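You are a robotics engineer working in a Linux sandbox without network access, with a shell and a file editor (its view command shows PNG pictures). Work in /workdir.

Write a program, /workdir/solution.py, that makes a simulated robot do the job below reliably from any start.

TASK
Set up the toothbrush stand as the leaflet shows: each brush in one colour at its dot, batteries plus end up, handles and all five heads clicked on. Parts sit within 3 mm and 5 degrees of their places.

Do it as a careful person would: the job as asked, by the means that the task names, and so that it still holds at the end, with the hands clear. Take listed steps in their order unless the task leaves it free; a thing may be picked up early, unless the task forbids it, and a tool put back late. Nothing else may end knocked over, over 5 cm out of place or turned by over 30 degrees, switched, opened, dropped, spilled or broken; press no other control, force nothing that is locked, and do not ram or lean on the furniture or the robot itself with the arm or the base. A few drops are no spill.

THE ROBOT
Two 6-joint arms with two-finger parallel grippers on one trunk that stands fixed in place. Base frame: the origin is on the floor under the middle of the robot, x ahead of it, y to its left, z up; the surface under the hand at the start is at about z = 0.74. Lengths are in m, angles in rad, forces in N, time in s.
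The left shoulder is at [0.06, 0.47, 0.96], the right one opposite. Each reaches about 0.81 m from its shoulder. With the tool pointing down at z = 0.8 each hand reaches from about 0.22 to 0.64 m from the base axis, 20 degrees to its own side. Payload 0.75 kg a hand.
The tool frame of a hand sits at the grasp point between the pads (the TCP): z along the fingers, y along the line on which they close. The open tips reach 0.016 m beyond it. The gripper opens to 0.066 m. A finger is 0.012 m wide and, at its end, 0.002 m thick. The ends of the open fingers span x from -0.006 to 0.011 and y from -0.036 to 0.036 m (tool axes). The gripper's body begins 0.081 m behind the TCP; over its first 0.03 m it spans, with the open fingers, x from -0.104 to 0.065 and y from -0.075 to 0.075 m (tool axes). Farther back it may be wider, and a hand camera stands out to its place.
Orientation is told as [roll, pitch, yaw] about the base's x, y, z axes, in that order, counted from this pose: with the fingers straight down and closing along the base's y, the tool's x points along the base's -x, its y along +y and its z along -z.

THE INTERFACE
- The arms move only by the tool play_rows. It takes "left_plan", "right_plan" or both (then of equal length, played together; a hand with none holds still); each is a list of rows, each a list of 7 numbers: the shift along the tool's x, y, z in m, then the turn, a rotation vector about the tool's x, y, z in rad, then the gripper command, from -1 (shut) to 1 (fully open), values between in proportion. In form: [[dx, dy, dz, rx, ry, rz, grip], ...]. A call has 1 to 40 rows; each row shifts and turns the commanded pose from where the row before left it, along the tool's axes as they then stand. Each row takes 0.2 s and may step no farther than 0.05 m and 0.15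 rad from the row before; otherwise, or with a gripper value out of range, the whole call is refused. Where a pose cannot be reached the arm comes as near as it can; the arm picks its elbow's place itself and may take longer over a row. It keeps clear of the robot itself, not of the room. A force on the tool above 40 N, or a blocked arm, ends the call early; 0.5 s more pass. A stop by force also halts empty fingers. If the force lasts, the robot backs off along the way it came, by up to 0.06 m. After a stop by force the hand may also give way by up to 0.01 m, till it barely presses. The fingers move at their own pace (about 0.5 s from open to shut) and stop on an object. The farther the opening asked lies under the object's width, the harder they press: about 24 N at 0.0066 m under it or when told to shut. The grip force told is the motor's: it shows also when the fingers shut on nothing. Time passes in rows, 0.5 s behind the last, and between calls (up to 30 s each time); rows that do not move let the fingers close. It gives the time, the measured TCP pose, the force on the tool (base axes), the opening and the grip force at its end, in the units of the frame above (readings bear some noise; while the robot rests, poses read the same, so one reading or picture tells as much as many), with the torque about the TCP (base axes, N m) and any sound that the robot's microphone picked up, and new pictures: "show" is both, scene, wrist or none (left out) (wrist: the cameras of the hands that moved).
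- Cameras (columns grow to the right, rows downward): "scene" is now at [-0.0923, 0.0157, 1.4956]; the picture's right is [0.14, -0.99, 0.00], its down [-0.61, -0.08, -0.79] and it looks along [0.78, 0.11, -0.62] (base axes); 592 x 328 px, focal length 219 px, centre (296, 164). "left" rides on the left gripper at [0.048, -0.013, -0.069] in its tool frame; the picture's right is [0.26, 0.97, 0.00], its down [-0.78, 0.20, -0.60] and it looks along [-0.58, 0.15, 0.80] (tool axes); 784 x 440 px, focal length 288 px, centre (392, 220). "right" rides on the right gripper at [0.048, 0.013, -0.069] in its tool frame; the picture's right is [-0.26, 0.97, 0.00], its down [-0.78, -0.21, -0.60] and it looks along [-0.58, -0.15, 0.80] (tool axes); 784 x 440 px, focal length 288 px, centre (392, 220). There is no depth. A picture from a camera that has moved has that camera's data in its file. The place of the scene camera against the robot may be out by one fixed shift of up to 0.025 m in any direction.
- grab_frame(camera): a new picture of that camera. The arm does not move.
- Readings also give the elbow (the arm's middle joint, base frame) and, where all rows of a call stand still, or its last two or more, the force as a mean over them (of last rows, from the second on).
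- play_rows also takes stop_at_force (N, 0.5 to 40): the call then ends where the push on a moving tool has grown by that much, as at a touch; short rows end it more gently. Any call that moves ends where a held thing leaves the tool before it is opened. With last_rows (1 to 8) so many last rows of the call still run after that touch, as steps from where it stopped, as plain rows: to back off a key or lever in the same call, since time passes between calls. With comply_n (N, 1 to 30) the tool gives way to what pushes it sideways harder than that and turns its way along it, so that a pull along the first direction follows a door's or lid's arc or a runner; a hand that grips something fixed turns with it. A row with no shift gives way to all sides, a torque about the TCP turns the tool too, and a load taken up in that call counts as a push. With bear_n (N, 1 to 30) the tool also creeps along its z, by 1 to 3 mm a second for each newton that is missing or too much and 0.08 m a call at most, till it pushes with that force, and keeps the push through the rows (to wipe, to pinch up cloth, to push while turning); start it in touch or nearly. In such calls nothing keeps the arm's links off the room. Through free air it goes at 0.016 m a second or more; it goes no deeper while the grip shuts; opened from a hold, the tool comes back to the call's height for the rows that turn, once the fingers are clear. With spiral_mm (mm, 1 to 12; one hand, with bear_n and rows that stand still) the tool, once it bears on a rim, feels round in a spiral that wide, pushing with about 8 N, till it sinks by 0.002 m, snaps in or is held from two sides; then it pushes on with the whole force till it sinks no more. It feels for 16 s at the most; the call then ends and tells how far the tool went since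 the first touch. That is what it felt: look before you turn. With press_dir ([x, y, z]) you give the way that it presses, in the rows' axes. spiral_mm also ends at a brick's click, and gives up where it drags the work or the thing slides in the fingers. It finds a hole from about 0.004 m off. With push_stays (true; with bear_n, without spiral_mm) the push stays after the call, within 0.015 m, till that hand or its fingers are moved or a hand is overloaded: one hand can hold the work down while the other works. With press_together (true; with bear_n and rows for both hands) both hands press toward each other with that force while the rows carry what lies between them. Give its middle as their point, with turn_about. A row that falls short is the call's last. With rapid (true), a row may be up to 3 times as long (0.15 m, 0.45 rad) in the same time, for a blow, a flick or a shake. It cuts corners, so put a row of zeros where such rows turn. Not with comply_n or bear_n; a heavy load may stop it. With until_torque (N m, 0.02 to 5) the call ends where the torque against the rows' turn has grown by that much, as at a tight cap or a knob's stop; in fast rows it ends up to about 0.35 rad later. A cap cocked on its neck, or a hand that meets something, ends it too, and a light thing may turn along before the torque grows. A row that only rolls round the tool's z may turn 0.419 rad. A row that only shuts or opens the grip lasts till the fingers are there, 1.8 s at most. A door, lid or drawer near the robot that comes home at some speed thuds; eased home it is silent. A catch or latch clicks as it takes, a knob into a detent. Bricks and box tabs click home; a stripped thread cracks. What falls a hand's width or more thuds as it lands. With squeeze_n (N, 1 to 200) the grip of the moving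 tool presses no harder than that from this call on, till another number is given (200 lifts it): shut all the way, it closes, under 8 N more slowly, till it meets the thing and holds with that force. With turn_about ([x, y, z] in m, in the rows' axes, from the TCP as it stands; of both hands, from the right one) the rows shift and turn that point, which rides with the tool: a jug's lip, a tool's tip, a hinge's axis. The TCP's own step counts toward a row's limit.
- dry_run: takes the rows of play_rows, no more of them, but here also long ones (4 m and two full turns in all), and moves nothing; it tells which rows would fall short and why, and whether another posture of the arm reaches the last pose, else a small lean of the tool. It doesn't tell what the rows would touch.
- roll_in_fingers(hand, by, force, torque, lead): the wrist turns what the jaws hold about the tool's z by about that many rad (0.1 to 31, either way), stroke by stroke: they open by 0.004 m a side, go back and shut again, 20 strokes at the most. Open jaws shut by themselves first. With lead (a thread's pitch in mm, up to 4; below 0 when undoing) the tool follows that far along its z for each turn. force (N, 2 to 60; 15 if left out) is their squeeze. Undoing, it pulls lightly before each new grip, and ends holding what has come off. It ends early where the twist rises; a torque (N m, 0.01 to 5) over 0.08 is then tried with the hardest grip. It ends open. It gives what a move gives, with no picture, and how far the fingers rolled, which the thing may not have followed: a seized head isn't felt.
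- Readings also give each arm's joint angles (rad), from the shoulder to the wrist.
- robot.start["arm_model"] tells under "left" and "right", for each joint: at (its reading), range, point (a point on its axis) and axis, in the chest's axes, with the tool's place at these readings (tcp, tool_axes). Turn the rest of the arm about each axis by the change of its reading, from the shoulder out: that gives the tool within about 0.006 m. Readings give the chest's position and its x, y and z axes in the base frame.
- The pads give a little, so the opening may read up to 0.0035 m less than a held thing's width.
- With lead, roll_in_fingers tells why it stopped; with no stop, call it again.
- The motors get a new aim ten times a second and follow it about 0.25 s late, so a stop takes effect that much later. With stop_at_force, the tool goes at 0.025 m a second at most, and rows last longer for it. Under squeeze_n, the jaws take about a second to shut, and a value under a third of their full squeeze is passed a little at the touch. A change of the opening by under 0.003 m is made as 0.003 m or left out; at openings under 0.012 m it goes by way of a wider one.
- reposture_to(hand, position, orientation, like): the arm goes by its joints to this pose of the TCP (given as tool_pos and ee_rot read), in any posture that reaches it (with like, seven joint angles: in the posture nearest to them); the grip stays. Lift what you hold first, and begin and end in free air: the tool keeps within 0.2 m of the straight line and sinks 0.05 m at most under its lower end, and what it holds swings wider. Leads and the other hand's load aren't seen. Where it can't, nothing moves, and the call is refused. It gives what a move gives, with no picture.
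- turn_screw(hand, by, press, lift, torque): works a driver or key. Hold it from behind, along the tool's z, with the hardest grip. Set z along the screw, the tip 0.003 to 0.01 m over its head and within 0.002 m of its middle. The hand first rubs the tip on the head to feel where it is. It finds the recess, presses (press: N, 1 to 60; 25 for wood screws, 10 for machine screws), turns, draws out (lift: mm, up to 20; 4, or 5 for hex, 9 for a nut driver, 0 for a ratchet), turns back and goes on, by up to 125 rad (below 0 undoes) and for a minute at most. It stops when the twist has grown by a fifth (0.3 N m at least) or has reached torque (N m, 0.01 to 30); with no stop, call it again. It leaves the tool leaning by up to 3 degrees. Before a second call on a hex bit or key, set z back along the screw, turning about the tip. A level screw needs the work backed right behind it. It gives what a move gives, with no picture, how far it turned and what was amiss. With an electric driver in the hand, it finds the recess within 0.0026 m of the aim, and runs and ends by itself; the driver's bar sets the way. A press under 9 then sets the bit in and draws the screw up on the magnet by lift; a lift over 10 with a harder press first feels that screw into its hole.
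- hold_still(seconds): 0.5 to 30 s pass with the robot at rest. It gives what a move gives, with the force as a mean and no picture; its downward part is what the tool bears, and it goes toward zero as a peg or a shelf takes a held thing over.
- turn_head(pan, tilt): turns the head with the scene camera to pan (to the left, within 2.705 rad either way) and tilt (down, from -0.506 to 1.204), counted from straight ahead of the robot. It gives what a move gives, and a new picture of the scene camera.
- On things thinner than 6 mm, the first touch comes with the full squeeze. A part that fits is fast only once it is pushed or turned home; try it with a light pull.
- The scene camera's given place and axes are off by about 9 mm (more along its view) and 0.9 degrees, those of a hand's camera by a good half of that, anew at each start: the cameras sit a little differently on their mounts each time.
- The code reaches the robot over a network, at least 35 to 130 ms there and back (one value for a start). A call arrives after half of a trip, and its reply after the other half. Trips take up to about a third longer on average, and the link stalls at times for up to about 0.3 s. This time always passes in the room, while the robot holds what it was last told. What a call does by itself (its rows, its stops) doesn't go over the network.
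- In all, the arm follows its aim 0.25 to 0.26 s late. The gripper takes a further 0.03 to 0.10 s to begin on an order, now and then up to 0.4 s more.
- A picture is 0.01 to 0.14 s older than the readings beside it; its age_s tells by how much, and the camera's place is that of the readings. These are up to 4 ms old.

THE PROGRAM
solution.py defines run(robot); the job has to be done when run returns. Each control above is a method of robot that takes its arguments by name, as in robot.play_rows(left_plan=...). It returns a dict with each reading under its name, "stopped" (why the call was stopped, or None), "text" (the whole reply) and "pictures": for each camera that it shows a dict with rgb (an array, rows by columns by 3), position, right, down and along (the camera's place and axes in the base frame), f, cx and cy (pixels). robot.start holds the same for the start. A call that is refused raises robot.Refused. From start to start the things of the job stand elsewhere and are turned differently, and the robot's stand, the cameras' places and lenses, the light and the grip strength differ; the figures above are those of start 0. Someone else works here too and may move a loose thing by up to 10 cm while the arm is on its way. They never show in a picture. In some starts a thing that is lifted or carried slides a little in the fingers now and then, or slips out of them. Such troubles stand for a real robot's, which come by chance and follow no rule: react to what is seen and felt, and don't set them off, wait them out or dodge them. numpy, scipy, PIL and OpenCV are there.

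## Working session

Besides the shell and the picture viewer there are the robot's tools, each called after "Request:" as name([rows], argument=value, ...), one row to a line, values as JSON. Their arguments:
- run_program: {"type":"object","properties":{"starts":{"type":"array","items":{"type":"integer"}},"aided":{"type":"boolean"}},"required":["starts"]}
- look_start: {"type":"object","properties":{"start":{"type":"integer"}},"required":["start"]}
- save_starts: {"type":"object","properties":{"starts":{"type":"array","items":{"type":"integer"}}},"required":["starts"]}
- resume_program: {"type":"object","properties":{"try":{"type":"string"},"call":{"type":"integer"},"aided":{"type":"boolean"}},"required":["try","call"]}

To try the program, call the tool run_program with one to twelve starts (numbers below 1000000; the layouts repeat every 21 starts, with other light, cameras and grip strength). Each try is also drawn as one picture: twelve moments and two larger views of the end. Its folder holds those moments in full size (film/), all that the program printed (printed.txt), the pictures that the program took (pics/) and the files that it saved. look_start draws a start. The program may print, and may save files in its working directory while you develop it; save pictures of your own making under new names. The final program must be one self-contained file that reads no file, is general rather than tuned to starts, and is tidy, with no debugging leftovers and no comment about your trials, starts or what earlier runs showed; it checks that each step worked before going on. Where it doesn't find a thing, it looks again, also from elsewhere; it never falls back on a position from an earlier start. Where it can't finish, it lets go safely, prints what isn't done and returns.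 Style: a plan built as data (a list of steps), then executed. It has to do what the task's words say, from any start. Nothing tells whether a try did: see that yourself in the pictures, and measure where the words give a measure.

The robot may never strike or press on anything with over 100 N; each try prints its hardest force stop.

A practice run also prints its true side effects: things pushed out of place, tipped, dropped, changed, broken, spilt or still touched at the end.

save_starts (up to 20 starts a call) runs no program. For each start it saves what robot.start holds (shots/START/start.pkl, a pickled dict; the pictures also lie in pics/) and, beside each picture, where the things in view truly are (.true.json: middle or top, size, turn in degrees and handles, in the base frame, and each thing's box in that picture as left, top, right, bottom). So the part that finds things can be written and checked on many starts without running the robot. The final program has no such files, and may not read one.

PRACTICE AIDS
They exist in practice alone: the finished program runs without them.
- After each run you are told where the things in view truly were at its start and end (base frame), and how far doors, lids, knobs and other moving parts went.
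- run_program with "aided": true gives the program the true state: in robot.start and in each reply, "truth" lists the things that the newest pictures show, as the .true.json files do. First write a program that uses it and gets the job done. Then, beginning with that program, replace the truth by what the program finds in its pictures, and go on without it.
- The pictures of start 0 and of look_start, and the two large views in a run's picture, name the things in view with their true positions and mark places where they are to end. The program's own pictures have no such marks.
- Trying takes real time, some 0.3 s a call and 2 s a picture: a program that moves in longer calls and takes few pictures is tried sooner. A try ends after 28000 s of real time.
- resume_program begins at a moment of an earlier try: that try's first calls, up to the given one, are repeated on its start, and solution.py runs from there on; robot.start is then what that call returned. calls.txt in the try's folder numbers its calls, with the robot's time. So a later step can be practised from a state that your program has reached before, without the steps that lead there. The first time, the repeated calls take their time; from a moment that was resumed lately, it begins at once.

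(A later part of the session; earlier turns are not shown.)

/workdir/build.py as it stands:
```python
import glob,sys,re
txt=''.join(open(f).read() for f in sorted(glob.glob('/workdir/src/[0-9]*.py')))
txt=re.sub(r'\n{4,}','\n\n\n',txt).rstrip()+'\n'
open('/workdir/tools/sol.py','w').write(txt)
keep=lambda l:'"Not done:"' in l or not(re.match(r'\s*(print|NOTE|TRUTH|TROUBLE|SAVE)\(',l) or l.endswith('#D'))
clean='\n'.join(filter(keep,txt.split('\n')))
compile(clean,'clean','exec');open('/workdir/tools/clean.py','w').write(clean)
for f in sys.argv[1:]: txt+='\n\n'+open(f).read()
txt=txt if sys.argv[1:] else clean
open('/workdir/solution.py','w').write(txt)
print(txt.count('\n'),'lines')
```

Request:
run_program(starts=[1,2,3,4,5,6,7,8,9,10,11,12], aided=true)

```text
start 1: the program ran to its end; ended at 2369 s after 1212 calls; force stops 0; side effects: none; picture: runs/034_start1/film.png
truly, at the start (base frame, m): toothbrush stand middle [0.464, 0.069, 0.759], turned 166.0 degrees; blue battery case middle [0.378, 0.311, 0.762], turned 100.0 degrees; battery middle [0.344, 0.419, 0.765], turned -32.0 degrees; blue marker ring middle [0.437, -0.401, 0.764], turned 121.0 degrees; pink battery case middle [0.395, 0.212, 0.762], turned -133.0 degrees; battery middle [0.422, -0.114, 0.765], turned -168.0 degrees; pink marker ring middle [0.38, -0.305, 0.764], turned 121.0 degrees; green battery case middle [0.669, 0.277, 0.762], turned -78.0 degrees; battery middle [0.588, -0.071, 0.765], turned 125.0 degrees; green marker ring middle [0.409, -0.353, 0.764], turned 121.0 degrees; dust hood middle [0.62, -0.23, 0.782], turned 12.0 degrees; rinsing cup middle [0.685, -0.437, 0.781], turned -88.0 degrees; toothpaste tube middle [0.542, -0.182, 0.801],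 turned -158.0 degrees; blue brush handle middle [0.591, 0.205, 0.8], turned -90.0 degrees; pink brush handle middle [0.592, 0.317, 0.8], turned -90.0 degrees; green brush handle middle [0.592, 0.261, 0.8], turned -90.0 degrees
truly, at the end (base frame, m): toothbrush stand middle [0.39, -0.045, 0.759], turned -156.0 degrees; blue battery case middle [0.481, -0.004, 0.772], turned 115.0 degrees; blue marker ring middle [0.43, -0.401, 0.764], turned 120.0 degrees; pink battery case middle [0.431, -0.027, 0.772], turned 81.0 degrees; pink marker ring middle [0.438, -0.563, 0.744], turned 97.0 degrees; green battery case middle [0.381, -0.049, 0.772], turned -92.0 degrees; battery middle [0.588, -0.071, 0.765], turned 125.0 degrees; green marker ring middle [0.381, -0.048, 0.872], turned 14.0 degrees; dust hood middle [0.324, -0.074, 0.804], turned 24.0 degrees; rinsing cup middle [0.257, -0.106, 0.801], turned 113.0 degrees; toothpaste tube middle [0.533, 0.02, 0.817], turned -153.0 degrees; blue brush handle middle [0.59, 0.208, 0.8], turned -89.0 degrees; pink brush handle middle [0.431, -0.027, 0.84], turned -156.0 degrees; green brush handle middle [0.381, -0.049, 0.84], turned -154.0 degrees; brush head middle [0.409, -0.256, 0.788], turned -60.0 degrees; brush head middle [0.38, -0.047, 0.912], turned -155.0 degrees
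0 {'drop': ['case', 'ring'], 'jam': ['ring']}
Not done: case at the blue socket: list index out of range
Not done: battery at the blue socket: its case is not in place
Not done: handle at the blue socket: its case is not in place
Not done: ring at the blue socket: its handle is not in place
Not done: ring at the pink socket: no way to bring the pink ring to its place
Not done: head at the blue socket: its handle is not in place
END call 1212 t2369 cpu212  0[DROP]<blue case is not where it was>a<stand is not where it was>< index out of range>< index out of range>< index out of range>< index out of range> 3<case is not in place> 5a 6<case is not in place> 9<handle is not in place> 10[DROP]<pink ring is not where it was>d[JAM]<injected jam>d<ay to bring the pink ring to its place> 12<handle is not in place>

start 2: the program ran to its end; ended at 2551 s after 1324 calls; force stops 0; side effects: none; picture: runs/034_start2/film.png
truly, at the start (base frame, m): toothbrush stand middle [0.533, 0.236, 0.759], turned -91.0 degrees; blue battery case middle [0.7, 0.397, 0.762], turned 162.0 degrees; battery middle [0.487, 0.656, 0.765], turned 27.0 degrees; blue marker ring middle [0.392, -0.198, 0.764], turned 93.0 degrees; pink battery case middle [0.416, 0.373, 0.762], turned 43.0 degrees; battery middle [0.666, 0.232, 0.765], turned -161.0 degrees; pink marker ring middle [0.386, -0.086, 0.764], turned 93.0 degrees; battery middle [0.66, 0.186, 0.765], turned -25.0 degrees; green marker ring middle [0.389, -0.142, 0.764], turned 93.0 degrees; dust hood middle [0.569, -0.011, 0.782], turned -142.0 degrees; rinsing cup middle [0.325, 0.229, 0.781], turned -55.0 degrees; toothpaste tube middle [0.47, 0.002, 0.801], turned 95.0 degrees; blue brush handle middle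 [0.557, 0.473, 0.8], turned -89.0 degrees; pink brush handle middle [0.556, 0.585, 0.8], turned -89.0 degrees; green brush handle middle [0.556, 0.529, 0.8], turned -89.0 degrees; brush head middle [0.439, -0.059, 0.788], turned -87.0 degrees
truly, at the end (base frame, m): toothbrush stand middle [0.345, 0.059, 0.759], turned -121.0 degrees; battery middle [0.395, 0.702, 0.747], turned 133.0 degrees; dust hood middle [0.309, -0.003, 0.804], turned -121.0 degrees; rinsing cup middle [0.271, -0.066, 0.801], turned -148.0 degrees; toothpaste tube middle [0.425, 0.194, 0.817], turned -120.0 degrees; blue brush handle middle [0.396, 0.145, 0.84], turned -120.0 degrees; pink brush handle middle [0.368, 0.098, 0.84], turned -120.0 degrees; green brush handle middle [0.34, 0.051, 0.84], turned -120.0 degrees; brush head middle [0.436, -0.061, 0.788], turned -96.0 degrees; brush head middle [0.339, 0.051, 0.912], turned -121.0 degrees; brush head middle [0.367, 0.099, 0.912], turned -120.0 degrees; handle board middle [0.499, 0.528, 0.749], turned -90.0 degrees
1 {'drop': ['battery', 'head'], 'jam': ['battery']}
Not done: battery at the green socket: no way to bring the battery to its place
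Not done: head at the blue socket: the head was not found
END call 1324 t2551 cpu316  3[DROP]<battery is not where it was>d[JAM]<injected jam>d 5<ay to bring the battery to its place> 12[DROP]<head is not where it was><head was not found>

start 3: the program ran to its end; ended at 3079 s after 1649 calls; force stops 0; side effects: none; picture: runs/034_start3/film.png
truly, at the start (base frame, m): toothbrush stand middle [0.466, -0.113, 0.759], turned -147.0 degrees; blue battery case middle [0.343, 0.251, 0.762], turned 175.0 degrees; battery middle [0.664, 0.139, 0.765], turned -43.0 degrees; blue marker ring middle [0.55, -0.527, 0.764], turned 122.0 degrees; pink battery case middle [0.472, 0.4, 0.753], turned -7.0 degrees; battery middle [0.755, 0.246, 0.765], turned -49.0 degrees; pink marker ring middle [0.491, -0.432, 0.764], turned 122.0 degrees; green battery case middle [0.57, 0.091, 0.762], turned -51.0 degrees; battery middle [0.684, -0.202, 0.765], turned 8.0 degrees; green marker ring middle [0.521, -0.48, 0.764], turned 122.0 degrees; dust hood middle [0.764, -0.425, 0.782], turned 106.0 degrees; rinsing cup middle [0.331, -0.434, 0.781], turned -58.0 degrees; toothpaste tube middle [0.606, -0.299, 0.801], turned -19.0 degrees; blue brush handle middle [0.5, 0.207, 0.8], turned -94.0 degrees; pink brush handle middle [0.508, 0.319, 0.8], turned -94.0 degrees; green brush handle middle [0.504, 0.263, 0.8], turned -94.0 degrees
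truly, at the end (base frame, m): toothbrush stand middle [0.357, -0.053, 0.759], turned -142.0 degrees; pink battery case middle [0.393, -0.025, 0.772], turned -37.0 degrees; pink marker ring middle [0.393, -0.024, 0.872], turned 67.0 degrees; green battery case middle [0.349, -0.059, 0.772], turned -128.0 degrees; green marker ring middle [0.349, -0.058, 0.872], turned 19.0 degrees; dust hood middle [0.746, -0.515, 0.76], turned 70.0 degrees; rinsing cup middle [0.241, -0.142, 0.801], turned 176.0 degrees; toothpaste tube middle [0.48, 0.044, 0.817], turned -142.0 degrees; blue brush handle middle [0.436, 0.009, 0.84], turned 4.0 degrees; pink brush handle middle [0.393, -0.025, 0.84], turned -141.0 degrees; green brush handle middle [0.349, -0.059, 0.84], turned -143.0 degrees; brush head middle [0.29, -0.084, 0.798], turned -140.0 degrees; brush head middle [0.308, -0.107, 0.798], turned -141.0 degrees; brush head middle [0.348, -0.057, 0.912], turned -141.0 degrees; brush head middle [0.392, -0.023, 0.912], turned -141.0 degrees; brush head middle [0.435, 0.01, 0.912], turned -142.0 degrees
2 {'drop': ['handle', 'hood'], 'jam': ['hood']}
Not done: hood at the hood socket: no way to bring the hood to its place
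END call 1649 t3079 cpu279  2a 4a 5aaaaaaaa<battery did not go in>da 6[DROP]<blue handle is not where it was>dt 9tt 12a 17[DROP]<hood is not where it was><ay to bring the hood to its place>

start 4: the program ran to its end; ended at 2885 s after 1444 calls; force stops 0; side effects: none; picture: runs/034_start4/film.png
truly, at the start (base frame, m): toothbrush stand middle [0.499, 0.173, 0.759], turned -174.0 degrees; blue battery case middle [0.537, 0.369, 0.762], turned 90.0 degrees; battery middle [0.654, 0.368, 0.765], turned -26.0 degrees; blue marker ring middle [0.371, -0.137, 0.764], turned 111.0 degrees; pink battery case middle [0.575, 0.319, 0.762], turned 17.0 degrees; battery middle [0.467, 0.323, 0.765], turned -81.0 degrees; pink marker ring middle [0.331, -0.033, 0.764], turned 111.0 degrees; green battery case middle [0.383, 0.423, 0.762], turned 15.0 degrees; battery middle [0.721, 0.309, 0.765], turned 79.0 degrees; green marker ring middle [0.351, -0.085, 0.764], turned 111.0 degrees; dust hood middle [0.484, -0.238, 0.782], turned -1.0 degrees; rinsing cup middle [0.611, -0.013, 0.781], turned 97.0 degrees; toothpaste tube middle [0.51, -0.103, 0.801], turned 36.0 degrees; blue brush handle middle [0.494, 0.541, 0.8], turned -55.0 degrees; pink brush handle middle [0.429, 0.632, 0.8], turned -55.0 degrees; green brush handle middle [0.462, 0.586, 0.8], turned -55.0 degrees
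truly, at the end (base frame, m): toothbrush stand middle [0.408, 0.105, 0.759], turned 145.0 degrees; blue battery case middle [0.49, 0.047, 0.772], turned -114.0 degrees; pink battery case middle [0.445, 0.079, 0.772], turned 157.0 degrees; pink marker ring middle [0.445, 0.079, 0.872], turned -24.0 degrees; green battery case middle [0.399, 0.11, 0.772], turned 159.0 degrees; green marker ring middle [0.399, 0.111, 0.872], turned 24.0 degrees; dust hood middle [0.348, 0.145, 0.804], turned 146.0 degrees; rinsing cup middle [0.288, 0.188, 0.801], turned 114.0 degrees; toothpaste tube middle [0.244, -0.049, 0.751], turned -96.0 degrees; blue brush handle middle [0.49, 0.047, 0.84], turned 146.0 degrees; pink brush handle middle [0.445, 0.079, 0.84], turned 146.0 degrees; green brush handle middle [0.399, 0.11, 0.84], turned 147.0 degrees; brush head middle [0.49, 0.048, 0.912], turned 152.0 degrees; brush head middle [0.446, 0.08, 0.912], turned 145.0 degrees; brush head middle [0.4, 0.111, 0.912], turned 146.0 degrees; handle board middle [0.413, 0.551, 0.749], turned -53.0 degrees
3 {'drop': ['ring', 'tube'], 'jam': ['head']}
Not done: ring at the blue socket: no way to bring the blue ring to its place
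Not done: tube at the tube socket: no way to bring the tube to its place
END call 1444 t2885 cpu307  9[DROP]<blue ring is not where it was>d<ay to bring the blue ring to its place> 12[JAM]<injected jam>d 17a 18[DROP]<right hand was stopped: stopped in row 1><tube is not where it was><tube is not where it was><tube is not where it was><tube is not where it was><ay to bring the tube to its place>

start 5: the program ran to its end; ended at 2905 s after 1474 calls; force stops 0; side effects: none; picture: runs/034_start5/film.png
truly, at the start (base frame, m): toothbrush stand middle [0.561, -0.01, 0.759], turned -176.0 degrees; blue battery case middle [0.679, 0.233, 0.762], turned 114.0 degrees; battery middle [0.548, 0.556, 0.765], turned -41.0 degrees; blue marker ring middle [0.473, -0.372, 0.764], turned 86.0 degrees; pink battery case middle [0.453, 0.504, 0.762], turned -10.0 degrees; battery middle [0.558, 0.128, 0.765], turned -16.0 degrees; pink marker ring middle [0.482, -0.26, 0.764], turned 86.0 degrees; green battery case middle [0.431, 0.145, 0.762], turned 42.0 degrees; battery middle [0.541, 0.197, 0.765], turned -165.0 degrees; green marker ring middle [0.478, -0.316, 0.764], turned 86.0 degrees; dust hood middle [0.651, -0.247, 0.782], turned -120.0 degrees; rinsing cup middle [0.507, -0.161, 0.781], turned -94.0 degrees; toothpaste tube middle [0.421, -0.134, 0.801], turned 151.0 degrees; blue brush handle middle [0.5, 0.286, 0.8], turned -75.0 degrees; pink brush handle middle [0.471, 0.394, 0.8], turned -75.0 degrees; green brush handle middle [0.485, 0.34, 0.8], turned -75.0 degrees
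truly, at the end (base frame, m): toothbrush stand middle [0.379, -0.043, 0.759], turned -156.0 degrees; blue marker ring middle [0.47, -0.003, 0.872], turned 126.0 degrees; pink battery case middle [0.42, -0.025, 0.772], turned -167.0 degrees; pink marker ring middle [0.42, -0.025, 0.872], turned 160.0 degrees; dust hood middle [0.313, -0.072, 0.804], turned 24.0 degrees; rinsing cup middle [0.406, -0.161, 0.767], turned -91.0 degrees; toothpaste tube middle [0.523, 0.021, 0.817], turned -156.0 degrees; blue brush handle middle [0.47, -0.003, 0.84], turned -156.0 degrees; pink brush handle middle [0.42, -0.025, 0.84], turned -155.0 degrees; green brush handle middle [0.37, -0.047, 0.84], turned -155.0 degrees; brush head middle [0.369, -0.046, 0.912], turned -155.0 degrees; brush head middle [0.42, -0.023, 0.912], turned -155.0 degrees; brush head middle [0.521, -0.401, 0.788], turned -91.0 degrees; handle board middle [0.43, 0.325, 0.749], turned -75.0 degrees; peg board middle [0.502, -0.318, 0.752], turned -96.0 degrees
4 {'drop': ['head', 'cup'], 'jam': ['ring']}
Not done: head at the blue socket: the head was not found
Not done: cup at the cup socket: the right hand was sent out of its reach
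END call 1474 t2906 cpu320  0a 5a 9[JAM]<injected jam>daaa 11a 12[DROP]<head is not where it was><head was not found> 19[DROP]<cup is not where it was><right hand was sent out of its reach><right hand was sent out of its reach><right hand was sent out of its reach><right hand was sent out of its reach><right hand was sent out of its reach>

start 6: the program ran to its end; ended at 2708 s after 1458 calls; force stops 0; side effects: none; picture: runs/034_start6/film.png
truly, at the start (base frame, m): toothbrush stand middle [0.509, -0.055, 0.759], turned 168.0 degrees; blue battery case middle [0.426, 0.277, 0.762], turned 30.0 degrees; battery middle [0.71, 0.466, 0.765], turned -93.0 degrees; blue marker ring middle [0.434, -0.336, 0.764], turned 101.0 degrees; pink battery case middle [0.433, 0.417, 0.762], turned 156.0 degrees; battery middle [0.601, 0.081, 0.765], turned 170.0 degrees; pink marker ring middle [0.413, -0.226, 0.764], turned 101.0 degrees; green battery case middle [0.502, 0.211, 0.762], turned -23.0 degrees; battery middle [0.519, 0.072, 0.765], turned 119.0 degrees; green marker ring middle [0.423, -0.281, 0.764], turned 101.0 degrees; dust hood middle [0.645, -0.371, 0.782], turned -5.0 degrees; rinsing cup middle [0.695, -0.234, 0.781], turned 174.0 degrees; toothpaste tube middle [0.622, -0.261, 0.801], turned -105.0 degrees; blue brush handle middle [0.63, 0.313, 0.8], turned -98.0 degrees; pink brush handle middle [0.645, 0.424, 0.8], turned -98.0 degrees; green brush handle middle [0.638, 0.368, 0.8], turned -98.0 degrees
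truly, at the end (base frame, m): toothbrush stand middle [0.409, -0.071, 0.759], turned 165.0 degrees; blue battery case middle [0.506, -0.096, 0.772], turned -72.0 degrees; pink battery case middle [0.453, -0.082, 0.772], turned -10.0 degrees; green battery case middle [0.4, -0.068, 0.772], turned -160.0 degrees; green marker ring middle [0.4, -0.067, 0.872], turned 155.0 degrees; dust hood middle [0.339, -0.052, 0.804], turned -14.0 degrees; rinsing cup middle [0.268, -0.033, 0.801], turned -65.0 degrees; toothpaste tube middle [0.562, -0.111, 0.817], turned 165.0 degrees; blue brush handle middle [0.506, -0.096, 0.84], turned 163.0 degrees; pink brush handle middle [0.453, -0.082, 0.84], turned 166.0 degrees; green brush handle middle [0.4, -0.068, 0.84], turned 164.0 degrees; brush head middle [0.4, -0.066, 0.913], turned 166.0 degrees; brush head middle [0.453, -0.08, 0.912], turned 165.0 degrees; brush head middle [0.507, -0.094, 0.912], turned 165.0 degrees; peg board middle [0.44, -0.278, 0.752], turned -82.0 degrees; handle board middle [0.58, 0.376, 0.749], turned -98.0 degrees
5 {'drop': ['hood', 'case'], 'jam': ['battery']}
END call 1458 t2708 cpu244 <right hand was stopped: stopped in row 7> 0[DROP]<blue case is not where it was> 3aa[JAM]<injected jam>d 4a 5aa 17[DROP]<hood is not where it was> 18d

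start 7: the program ran to its end; ended at 2889 s after 1535 calls; force stops 0; side effects: none; picture: runs/034_start7/film.png
truly, at the start (base frame, m): toothbrush stand middle [0.563, 0.098, 0.759], turned 179.0 degrees; blue battery case middle [0.674, 0.247, 0.762], turned 105.0 degrees; battery middle [0.48, 0.533, 0.765], turned -81.0 degrees; pink battery case middle [0.61, 0.23, 0.762], turned 56.0 degrees; battery middle [0.626, 0.42, 0.765], turned 149.0 degrees; pink marker ring middle [0.445, -0.27, 0.764], turned 115.0 degrees; green battery case middle [0.488, 0.188, 0.762], turned 9.0 degrees; battery middle [0.566, 0.549, 0.765], turned 86.0 degrees; dust hood middle [0.686, -0.308, 0.782], turned -159.0 degrees; rinsing cup middle [0.689, -0.124, 0.781], turned -84.0 degrees; toothpaste tube middle [0.526, -0.007, 0.801], turned -70.0 degrees; blue brush handle middle [0.56, 0.338, 0.8], turned -76.0 degrees; pink brush handle middle [0.533, 0.446, 0.8], turned -76.0 degrees; green brush handle middle [0.546, 0.392, 0.8], turned -76.0 degrees; brush head middle [0.484, -0.225, 0.788], turned -65.0 degrees; brush head middle [0.501, -0.261, 0.788], turned -65.0 degrees
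truly, at the end (base frame, m): toothbrush stand middle [0.384, 0.012, 0.759], turned -153.0 degrees; pink battery case middle [0.424, 0.032, 0.772], turned -86.0 degrees; green battery case middle [0.375, 0.007, 0.772], turned -146.0 degrees; green marker ring middle [0.375, 0.008, 0.872], turned 61.0 degrees; dust hood middle [0.32, -0.02, 0.804], turned -153.0 degrees; rinsing cup middle [0.254, -0.055, 0.801], turned -6.0 degrees; toothpaste tube middle [0.524, 0.082, 0.817], turned -152.0 degrees; blue brush handle middle [0.473, 0.057, 0.84], turned -155.0 degrees; pink brush handle middle [0.424, 0.032, 0.84], turned -153.0 degrees; green brush handle middle [0.375, 0.007, 0.84], turned -151.0 degrees; brush head middle [0.374, 0.009, 0.912], turned -152.0 degrees; brush head middle [0.423, 0.034, 0.912], turned -154.0 degrees; brush head middle [0.472, 0.058, 0.912], turned -154.0 degrees; handle board middle [0.489, 0.378, 0.749], turned -76.0 degrees; peg board middle [0.486, -0.307, 0.752], turned -66.0 degrees
6 {'drop': ['tube', 'battery'], 'jam': ['hood']}
Not done: battery at the blue socket: the battery was not found
END call 1535 t2889 cpu249 <left hand was stopped: stopped in row 39><left hand was stopped: stopped in row 15> 3[DROP]<battery is not where it was><battery was not found> 7a 9aa 17[JAM]<injected jam> 18[DROP]<right hand did not get to where it was s><tube is not where it was>

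start 8: the program ran to its end; ended at 3361 s after 1682 calls; force stops 0; side effects: none; picture: runs/034_start8/film.png
truly, at the start (base frame, m): toothbrush stand middle [0.491, 0.064, 0.759], turned -3.0 degrees; blue battery case middle [0.573, 0.57, 0.762], turned 96.0 degrees; battery middle [0.332, 0.197, 0.765], turned 51.0 degrees; blue marker ring middle [0.453, -0.311, 0.764], turned 125.0 degrees; pink battery case middle [0.676, 0.351, 0.762], turned -120.0 degrees; battery middle [0.373, 0.515, 0.765], turned -153.0 degrees; pink marker ring middle [0.388, -0.22, 0.764], turned 125.0 degrees; green battery case middle [0.701, 0.26, 0.762], turned -179.0 degrees; battery middle [0.689, 0.406, 0.765], turned -116.0 degrees; green marker ring middle [0.42, -0.266, 0.764], turned 125.0 degrees; dust hood middle [0.633, -0.278, 0.782], turned -121.0 degrees; rinsing cup middle [0.411, -0.079, 0.781], turned -2.0 degrees; toothpaste tube middle [0.597, -0.065, 0.801], turned 19.0 degrees; blue brush handle middle [0.6, 0.318, 0.8], turned -75.0 degrees; pink brush handle middle [0.57, 0.426, 0.8], turned -75.0 degrees; green brush handle middle [0.585, 0.372, 0.8], turned -75.0 degrees
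truly, at the end (base frame, m): toothbrush stand middle [0.415, 0.072, 0.759], turned 1.0 degrees; blue battery case middle [0.257, -0.102, 0.753], turned -150.0 degrees; dust hood middle [0.487, 0.073, 0.804], turned -1.0 degrees; rinsing cup middle [0.383, -0.039, 0.767], turned 42.0 degrees; toothpaste tube middle [0.258, 0.069, 0.817], turned 2.0 degrees; blue brush handle middle [0.29, -0.162, 0.753], turned 29.0 degrees; pink brush handle middle [0.37, 0.071, 0.84], turned 1.0 degrees; green brush handle middle [0.425, 0.072, 0.84], turned 1.0 degrees; brush head middle [0.425, 0.07, 0.912], turned 1.0 degrees; brush head middle [0.37, 0.07, 0.912], turned 1.0 degrees; brush head middle [0.483, -0.271, 0.788], turned -54.0 degrees; handle board middle [0.526, 0.358, 0.749], turned -75.0 degrees; peg board middle [0.437, -0.254, 0.752], turned -55.0 degrees
7 {'drop': ['cup', 'handle'], 'jam': ['head']}
Not done: head at the blue socket: its handle is not in place
Not done: cup at the cup socket: the left hand was sent out of its reach
END call 1682 t3361 cpu358  2a 6[DROP]<blue handle is not where it was>d 9n 10aaa 11an 12[JAM]<injected jam>d<handle is not in place> 17a 19[DROP]<cup is not where it was><right hand was sent out of its reach><right hand was sent out of its reach><left hand was sent out of its reach><right hand was sent out of its reach><left hand was sent out of its reach>

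start 9: the program ran to its end; ended at 2964 s after 1539 calls; force stops 1, the hardest at 40 N; side effects: none; picture: runs/034_start9/film.png
truly, at the start (base frame, m): toothbrush stand middle [0.449, 0.207, 0.759], turned -146.0 degrees; blue battery case middle [0.67, 0.622, 0.762], turned -133.0 degrees; battery middle [0.428, 0.695, 0.765], turned -136.0 degrees; blue marker ring middle [0.521, -0.194, 0.764], turned 96.0 degrees; pink battery case middle [0.649, 0.416, 0.762], turned -50.0 degrees; battery middle [0.689, 0.477, 0.765], turned 155.0 degrees; pink marker ring middle [0.51, -0.083, 0.764], turned 96.0 degrees; green battery case middle [0.395, 0.45, 0.762], turned -46.0 degrees; battery middle [0.666, 0.207, 0.765], turned -161.0 degrees; green marker ring middle [0.515, -0.138, 0.764], turned 96.0 degrees; dust hood middle [0.314, -0.118, 0.782], turned 109.0 degrees; rinsing cup middle [0.699, -0.059, 0.781], turned -164.0 degrees; toothpaste tube middle [0.437, -0.014, 0.801], turned 99.0 degrees; blue brush handle middle [0.587, 0.472, 0.8], turned -88.0 degrees; pink brush handle middle [0.583, 0.584, 0.8], turned -88.0 degrees; green brush handle middle [0.585, 0.528, 0.8], turned -88.0 degrees
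truly, at the end (base frame, m): toothbrush stand middle [0.37, 0.037, 0.759], turned -145.0 degrees; pink battery case middle [0.406, 0.063, 0.772], turned 153.0 degrees; pink marker ring middle [0.406, 0.063, 0.872], turned 89.0 degrees; green battery case middle [0.362, 0.031, 0.772], turned 165.0 degrees; dust hood middle [0.311, -0.005, 0.804], turned -145.0 degrees; rinsing cup middle [0.251, -0.048, 0.801], turned -104.0 degrees; toothpaste tube middle [0.499, 0.128, 0.817], turned -145.0 degrees; blue brush handle middle [0.451, 0.095, 0.84], turned -143.0 degrees; pink brush handle middle [0.406, 0.063, 0.84], turned -145.0 degrees; green brush handle middle [0.362, 0.031, 0.84], turned -144.0 degrees; brush head middle [0.361, 0.032, 0.912], turned -144.0 degrees; brush head middle [0.406, 0.065, 0.912], turned -144.0 degrees; brush head middle [0.578, -0.21, 0.788], turned -88.0 degrees; handle board middle [0.527, 0.526, 0.749], turned -88.0 degrees
8 {'drop': ['case', 'head'], 'jam': ['ring']}
Not done: head at the blue socket: the head was not found
END call 1539 t2964 cpu351 <left hand was stopped: stopped in row 17> 0[DROP]<blue case is not where it was> 9[JAM]<injected jam>daaaa 11aa 12[DROP]<head is not where it was><head was not found> 18d

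start 10: the program ran to its end; ended at 3092 s after 1563 calls; force stops 1, the hardest at 40 N; side effects: none; picture: runs/034_start10/film.png
truly, at the start (base frame, m): toothbrush stand middle [0.574, 0.013, 0.759], turned 132.0 degrees; blue battery case middle [0.683, 0.349, 0.762], turned 164.0 degrees; battery middle [0.428, 0.44, 0.765], turned 48.0 degrees; blue marker ring middle [0.307, -0.323, 0.764], turned 61.0 degrees; pink battery case middle [0.693, 0.271, 0.762], turned -146.0 degrees; battery middle [0.272, 0.118, 0.765], turned 122.0 degrees; pink marker ring middle [0.362, -0.225, 0.764], turned 61.0 degrees; green battery case middle [0.708, 0.219, 0.762], turned 49.0 degrees; battery middle [0.506, 0.46, 0.765], turned -72.0 degrees; green marker ring middle [0.335, -0.274, 0.764], turned 61.0 degrees; dust hood middle [0.684, -0.245, 0.782], turned 157.0 degrees; rinsing cup middle [0.576, -0.343, 0.781], turned 90.0 degrees; toothpaste tube middle [0.584, -0.223, 0.801], turned 116.0 degrees; blue brush handle middle [0.593, 0.236, 0.8], turned -91.0 degrees; pink brush handle middle [0.594, 0.348, 0.8], turned -91.0 degrees; green brush handle middle [0.594, 0.292, 0.8], turned -91.0 degrees
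truly, at the end (base frame, m): toothbrush stand middle [0.419, -0.057, 0.759], turned 147.0 degrees; blue battery case middle [0.502, -0.111, 0.772], turned 174.0 degrees; pink battery case middle [0.457, -0.081, 0.772], turned 5.0 degrees; battery middle [0.249, 0.094, 0.747], turned 134.0 degrees; green battery case middle [0.411, -0.051, 0.772], turned -3.0 degrees; green marker ring middle [0.411, -0.05, 0.872], turned 102.0 degrees; dust hood middle [0.617, -0.267, 0.76], turned -147.0 degrees; rinsing cup middle [0.296, 0.023, 0.801], turned -125.0 degrees; toothpaste tube middle [0.551, -0.142, 0.817], turned 150.0 degrees; blue brush handle middle [0.502, -0.111, 0.84], turned 147.0 degrees; pink brush handle middle [0.457, -0.081, 0.84], turned 147.0 degrees; green brush handle middle [0.411, -0.051, 0.84], turned 148.0 degrees; brush head middle [0.367, -0.004, 0.798], turned 147.0 degrees; brush head middle [0.351, -0.029, 0.798], turned 148.0 degrees; brush head middle [0.411, -0.05, 0.912], turned 147.0 degrees; brush head middle [0.458, -0.08, 0.912], turned 147.0 degrees
9 {'drop': ['battery', 'hood'], 'jam': ['battery']}
Not done: battery at the green socket: no way to bring the battery to its place
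Not done: hood at the hood socket: no way to bring the hood to its place
END call 1563 t3092 cpu292  1<left hand cannot get to where it is need> 3[DROP]<battery is not where it was>daa[JAM]<injected jam>d 4a 5<left hand was stopped: stopped in row ><ay to bring the battery to its place> 7a 14<fingers did not get round the head> 16aaa 17[DROP]<hood is not where it was><ay to bring the hood to its place> 18t

start 11: the program ran to its end; ended at 2534 s after 1397 calls; force stops 0; side effects: none; picture: runs/034_start11/film.png
truly, at the start (base frame, m): toothbrush stand middle [0.408, -0.005, 0.759], turned -128.0 degrees; blue battery case middle [0.426, 0.327, 0.762], turned 10.0 degrees; battery middle [0.59, 0.171, 0.765], turned -175.0 degrees; blue marker ring middle [0.393, -0.358, 0.764], turned 90.0 degrees; pink battery case middle [0.654, 0.172, 0.762], turned 133.0 degrees; battery middle [0.653, 0.064, 0.765], turned 36.0 degrees; pink marker ring middle [0.393, -0.246, 0.764], turned 90.0 degrees; green battery case middle [0.421, 0.283, 0.762], turned -91.0 degrees; battery middle [0.716, 0.217, 0.765], turned 52.0 degrees; green marker ring middle [0.393, -0.302, 0.764], turned 90.0 degrees; dust hood middle [0.587, -0.286, 0.782], turned 108.0 degrees; rinsing cup middle [0.638, 0.004, 0.781], turned 95.0 degrees; toothpaste tube middle [0.66, -0.21, 0.801], turned -22.0 degrees; blue brush handle middle [0.633, 0.282, 0.8], turned -73.0 degrees; pink brush handle middle [0.601, 0.39, 0.8], turned -73.0 degrees; green brush handle middle [0.617, 0.336, 0.8], turned -73.0 degrees
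truly, at the end (base frame, m): toothbrush stand middle [0.408, -0.005, 0.759], turned -128.0 degrees; blue battery case middle [0.469, 0.074, 0.772], turned -122.0 degrees; pink battery case middle [0.436, 0.031, 0.772], turned 37.0 degrees; pink marker ring middle [0.436, 0.031, 0.872], turned 131.0 degrees; green battery case middle [0.402, -0.013, 0.772], turned 134.0 degrees; dust hood middle [0.364, -0.061, 0.804], turned -128.0 degrees; rinsing cup middle [0.319, -0.12, 0.801], turned 146.0 degrees; toothpaste tube middle [0.691, -0.136, 0.751], turned 7.0 degrees; blue brush handle middle [0.469, 0.074, 0.84], turned -10.0 degrees; pink brush handle middle [0.436, 0.031, 0.84], turned -128.0 degrees; green brush handle middle [0.402, -0.013, 0.84], turned -127.0 degrees; brush head middle [0.401, -0.012, 0.912], turned -128.0 degrees; brush head middle [0.435, 0.032, 0.912], turned -128.0 degrees; brush head middle [0.467, 0.075, 0.912], turned -128.0 degrees; peg board middle [0.422, -0.304, 0.752], turned -89.0 degrees; handle board middle [0.554, 0.321, 0.749], turned -73.0 degrees
10 {'drop': ['handle', 'tube'], 'jam': ['hood']}
Not done: tube at the tube socket: no way to bring the tube to its place
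END call 1397 t2534 cpu242  5aaaaaa 6[DROP]<blue handle is not where it was>d 8a 10a 11t 17[JAM]<injected jam> 18[DROP]<tube is not where it was><ay to bring the tube to its place>

start 12: the program ran to its end; ended at 2634 s after 1362 calls; force stops 0; side effects: none; picture: runs/034_start12/film.png
truly, at the start (base frame, m): toothbrush stand middle [0.489, -0.046, 0.759], turned 176.0 degrees; blue battery case middle [0.555, 0.276, 0.762], turned 172.0 degrees; battery middle [0.281, 0.088, 0.765], turned -14.0 degrees; blue marker ring middle [0.384, -0.367, 0.764], turned 68.0 degrees; pink battery case middle [0.381, 0.144, 0.762], turned -53.0 degrees; battery middle [0.662, 0.141, 0.765], turned 179.0 degrees; pink marker ring middle [0.427, -0.264, 0.764], turned 68.0 degrees; green battery case middle [0.662, 0.293, 0.762], turned 162.0 degrees; battery middle [0.393, 0.239, 0.765], turned 76.0 degrees; green marker ring middle [0.406, -0.315, 0.764], turned 68.0 degrees; dust hood middle [0.584, -0.396, 0.782], turned 72.0 degrees; rinsing cup middle [0.792, -0.273, 0.781], turned 51.0 degrees; toothpaste tube middle [0.695, -0.167, 0.801], turned -176.0 degrees; blue brush handle middle [0.598, 0.324, 0.8], turned -85.0 degrees; pink brush handle middle [0.588, 0.436, 0.8], turned -85.0 degrees; green brush handle middle [0.593, 0.38, 0.8], turned -85.0 degrees
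truly, at the end (base frame, m): toothbrush stand middle [0.409, -0.1, 0.759], turned 173.0 degrees; blue battery case middle [0.508, -0.113, 0.772], turned 175.0 degrees; blue marker ring middle [0.434, -0.376, 0.763], turned 91.0 degrees; pink battery case middle [0.454, -0.106, 0.772], turned -152.0 degrees; pink marker ring middle [0.453, -0.106, 0.872], turned 84.0 degrees; green battery case middle [0.399, -0.099, 0.772], turned 89.0 degrees; dust hood middle [0.337, -0.092, 0.804], turned 173.0 degrees; rinsing cup middle [0.264, -0.082, 0.801], turned 157.0 degrees; toothpaste tube middle [0.565, -0.12, 0.817], turned 173.0 degrees; blue brush handle middle [0.508, -0.113, 0.84], turned 171.0 degrees; pink brush handle middle [0.454, -0.106, 0.84], turned 177.0 degrees; green brush handle middle [0.399, -0.099, 0.84], turned 171.0 degrees; brush head middle [0.454, -0.104, 0.912], turned 173.0 degrees; brush head middle [0.399, -0.097, 0.912], turned 172.0 degrees; brush head middle [0.508, -0.111, 0.912], turned 173.0 degrees; peg board middle [0.435, -0.323, 0.752], turned -112.0 degrees
11 {'drop': ['ring', 'cup'], 'jam': ['head']}
Not done: ring at the blue socket: no way to bring the blue ring to its place
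END call 1362 t2634 cpu199  6a 9[DROP]<blue ring is not where it was>d<ay to bring the blue ring to its place> 12[JAM]<injected jam>d 19[DROP]<cup is not where it was>
```

```bash
cd /workdir && python build.py && cp solution.py /workdir/tools/clean_034.py && grep -c "INJECT\|Recorder" solution.py; cat src/70_grasps.py
```

```text
2788 lines
0


# ---------------------------------------------------------- choosing grasps

PINCH = np.array([3.7, 0, 10]) * MM
FINGERTIP = np.array([3.7, 0, 15.7]) * MM
TILTS = np.array([-45, -30, -15, 0, 8, 16, 24, 32, 40, 48, 54, 58, 62]) * DEG
AZIMUTHS = np.arange(0, 360, 11.25) * DEG
JAW_MARGIN = 5 * MM


@dataclass
class Grip:
    """Where to pinch a part, in mm and degrees, and what speaks against it.

    Flats take the tool at an azimuth, which repeats with a period, or askew by up to
    some angle.  A grip that is short of the part's axis only serves to fetch it.
    """
    height: float
    width: float
    azimuth: float = None
    period: float = 180
    askew: float = 0
    short: float = 0
    cost: float = 0


GRIPS = {"case": [Grip(30, 26)],
         "battery": [Grip(47, 14.3), Grip(30, 14.3, cost=0.3), Grip(30, 14.3, short=3, cost=2)],
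         "handle": [Grip(68, 24)],
         "ring": [Grip(7.7, 21.6)],
         "head": [Grip(22, 13, 22.5, 45), Grip(36, 9.7, cost=0.6), Grip(48, 7.8, cost=1),
                  Grip(20, 13, short=3, cost=2)],
         "hood": [Grip(70, 40, 90), Grip(74, 56, 90, askew=34, short=12, cost=0.3)],
         "tube": [Grip(98, 10, 0), Grip(32, 26, 22.5, 45, cost=0.3)],
         "cup": [Grip(64, 55.9), Grip(74, 56.8, cost=0.3),
                 Grip(75, 56.5, short=10, cost=2), Grip(75, 52, short=18, cost=4)]}
RELAY = {"head": 3.0, "ring": 1.0, "tube": 0.1}
SQUEEZE = {"hood": 14, "tube": 18, "cup": 13}


@dataclass
class Move:
    """One hand takes a part by a grasp (the tool in the part's frame) to a pose."""
    hand: Hand
    grasp: np.ndarray
    grip: Grip
    goal: np.ndarray
    cost: float

    @property
    def width(self):
        return self.grip.width * MM


def stand_off(shape, grasp):
    """The move back along the fingers that takes the tool well clear of a part."""
    skin = localise(grasp, shape.skin)
    between = np.abs(skin[:, 0] - PINCH[0]) < 0.03
    return frame(Z * (skin[between, 2].min(initial=0) - 0.028))


@functools.cache
def ways_to_hold(kind):
    """By grip, tilt and azimuth: the tool in a part's frame, its stand-off, how awkward it is."""
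    part, grips = next(part for part in kit() if part.kind == kind).at(np.eye(4)), GRIPS[kind]
    tools = np.array([[[
        level(0, 0, 0, azimuth) @ tool_pose((-grip.short * MM, 0, grip.height * MM), 0, tilt)
        @ frame(-PINCH) for azimuth in AZIMUTHS] for tilt in TILTS] for grip in grips])
    backs = np.array([tool @ stand_off(part.shape, tool) for tool in tools.reshape(-1, 4, 4)])
    awkward = np.zeros(tools.shape[:3])
    for number, grip in enumerate(grips):
        gaps = Workplace.clearance(tools[number].reshape(-1, 4, 4),
                                   gripper_balls(grip.width * MM, 0.004), [part], table=False)
        fits = gaps.reshape(len(TILTS), -1) > -1.5 * MM
        leaning = ((TILTS - 16 * DEG) / (50 * DEG)) ** 2 + 0.5 * (TILTS < 0)
        if kind in ("ring", "head", "hood", "cup"):
            leaning += 1.5 * ramp(TILTS, 30 * DEG, 50 * DEG)
        awkward[number] = grip.cost + leaning[:, None]
        if grip.azimuth is not None:
            skew = np.abs(wrap(AZIMUTHS / DEG - grip.azimuth, grip.period))
            fits &= skew < grip.askew + 1
            awkward[number] += skew / 30
        awkward[number][~fits] = np.inf
    return tools, backs.reshape(tools.shape), awkward


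class Grasps:
    """Rates all ways to hold a part, by hand, grip, tilt and azimuth."""

    def __init__(self, place, part):
        self.place, self.part, self.grips = place, part, GRIPS[part.kind]
        self.tools, self.backs, awkward = ways_to_hold(part.kind)
        self.own = np.array([awkward] * 2)
        for move in part.tried:
            alike = (self.tools[..., :3, :3] * move.grasp[:3, :3]).sum((-1, -2)) > 2.8
            self.own[place.hands.index(move.hand)] += 0.4 * alike

    def costs(self, pose, things, seated=False):
        """What it costs to have the part in a pose, for every way to hold it."""
        costs = np.full(self.own.shape, np.inf)
        things = [thing for thing in things
                  if length(thing.middle - pose[:3, 3]) < thing.shape.radius + 0.3]
        depth = max(step.depth for step in PLAN if step.kind == self.part.kind) * MM * seated
        for side, hand in enumerate(self.place.hands):
            for number, grip in enumerate(self.grips):
                live = np.isfinite(self.own[side, number])
                if grip.short and seated:
                    continue
                tools, backs = pose @ self.tools[number][live], pose @ self.backs[number][live]
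                leeway = np.min([hand.arm.leeway(poses) + spare for poses, spare in (
                    (tools, 0), (shifted(tools, Z * 0.04), 0), (backs, 0.09),
                    (shifted(tools, Z * (depth + 0.015)), 0.09))], axis=0)
                live[live] = leeway > 0.03
                tools, leeway = tools[leeway > 0.03], leeway[leeway > 0.03]
                if not len(tools):
                    continue
                balls = gripper_balls(grip.width * MM + 2 * JAW_MARGIN)
                gaps = self.place.clearance(tools, balls, things)
                for shift in [*(Z * np.array([[0.02], [0.045], [0.075]])),
                              *(-tools[:, :3, 2] * np.array([[[0.02]], [[0.045]]]))]:
                    free = gaps > 0
                    gaps[free] = np.minimum(gaps[free], self.place.clearance(
                        shifted(tools, shift)[free], balls, things))
                cost = (2.5 * ramp(gaps, 12 * MM, 0) ** 2 + 1.5 * ramp(leeway, 0.3, 0) ** 2
                        + self.own[side, number][live])
                costs[side, number][live] = np.where(gaps > 0.5 * MM, cost, np.inf)
        return costs

    def join(self, starts, ends, goal, turns):
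        """The cheapest move between two cost tables, the goal turned by any of some steps."""
        totals = np.array([starts + np.roll(ends, -steps, axis=-1) for steps in turns])
        choice, side, *way = np.unravel_index(totals.argmin(), totals.shape)
        return Move(self.place.hands[side], self.tools[tuple(way)], self.grips[way[0]],
                    goal @ level(0, 0, 0, AZIMUTHS[turns[choice]]), totals.min())

    def turns(self):
        """The azimuth steps by which the part may be turned without a difference."""
        count = len(AZIMUTHS)
        return (range(count) if self.part.kind in ROUND
                else (0, count // 2) if self.part.kind == "hood" else (0,))

    def plan(self, goal, spots):
        """The moves that bring the part to a goal: directly, or by way of one of the spots."""
        things, anyhow = self.place.things(self.part), range(len(AZIMUTHS))
        starts, ends = self.costs(self.part.pose, things), self.costs(goal, things, True)
        best = [self.join(starts, ends, goal, self.turns())]
        for spot in spots if best[0].cost > 4 else ():
            middles = self.costs(spot, things)
            for steps in (0,) if self.part.kind in ROUND else anyhow:
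                there = np.roll(middles, -steps, axis=-1)
                moves = [self.join(starts, there, spot @ level(0, 0, 0, AZIMUTHS[steps]),
                                   anyhow if self.part.kind in ROUND else (0,)),
                         self.join(there, ends, goal, self.turns())]
                if sum(move.cost for move in moves) + 1 < sum(move.cost for move in best):
                    best = moves
        return best
```

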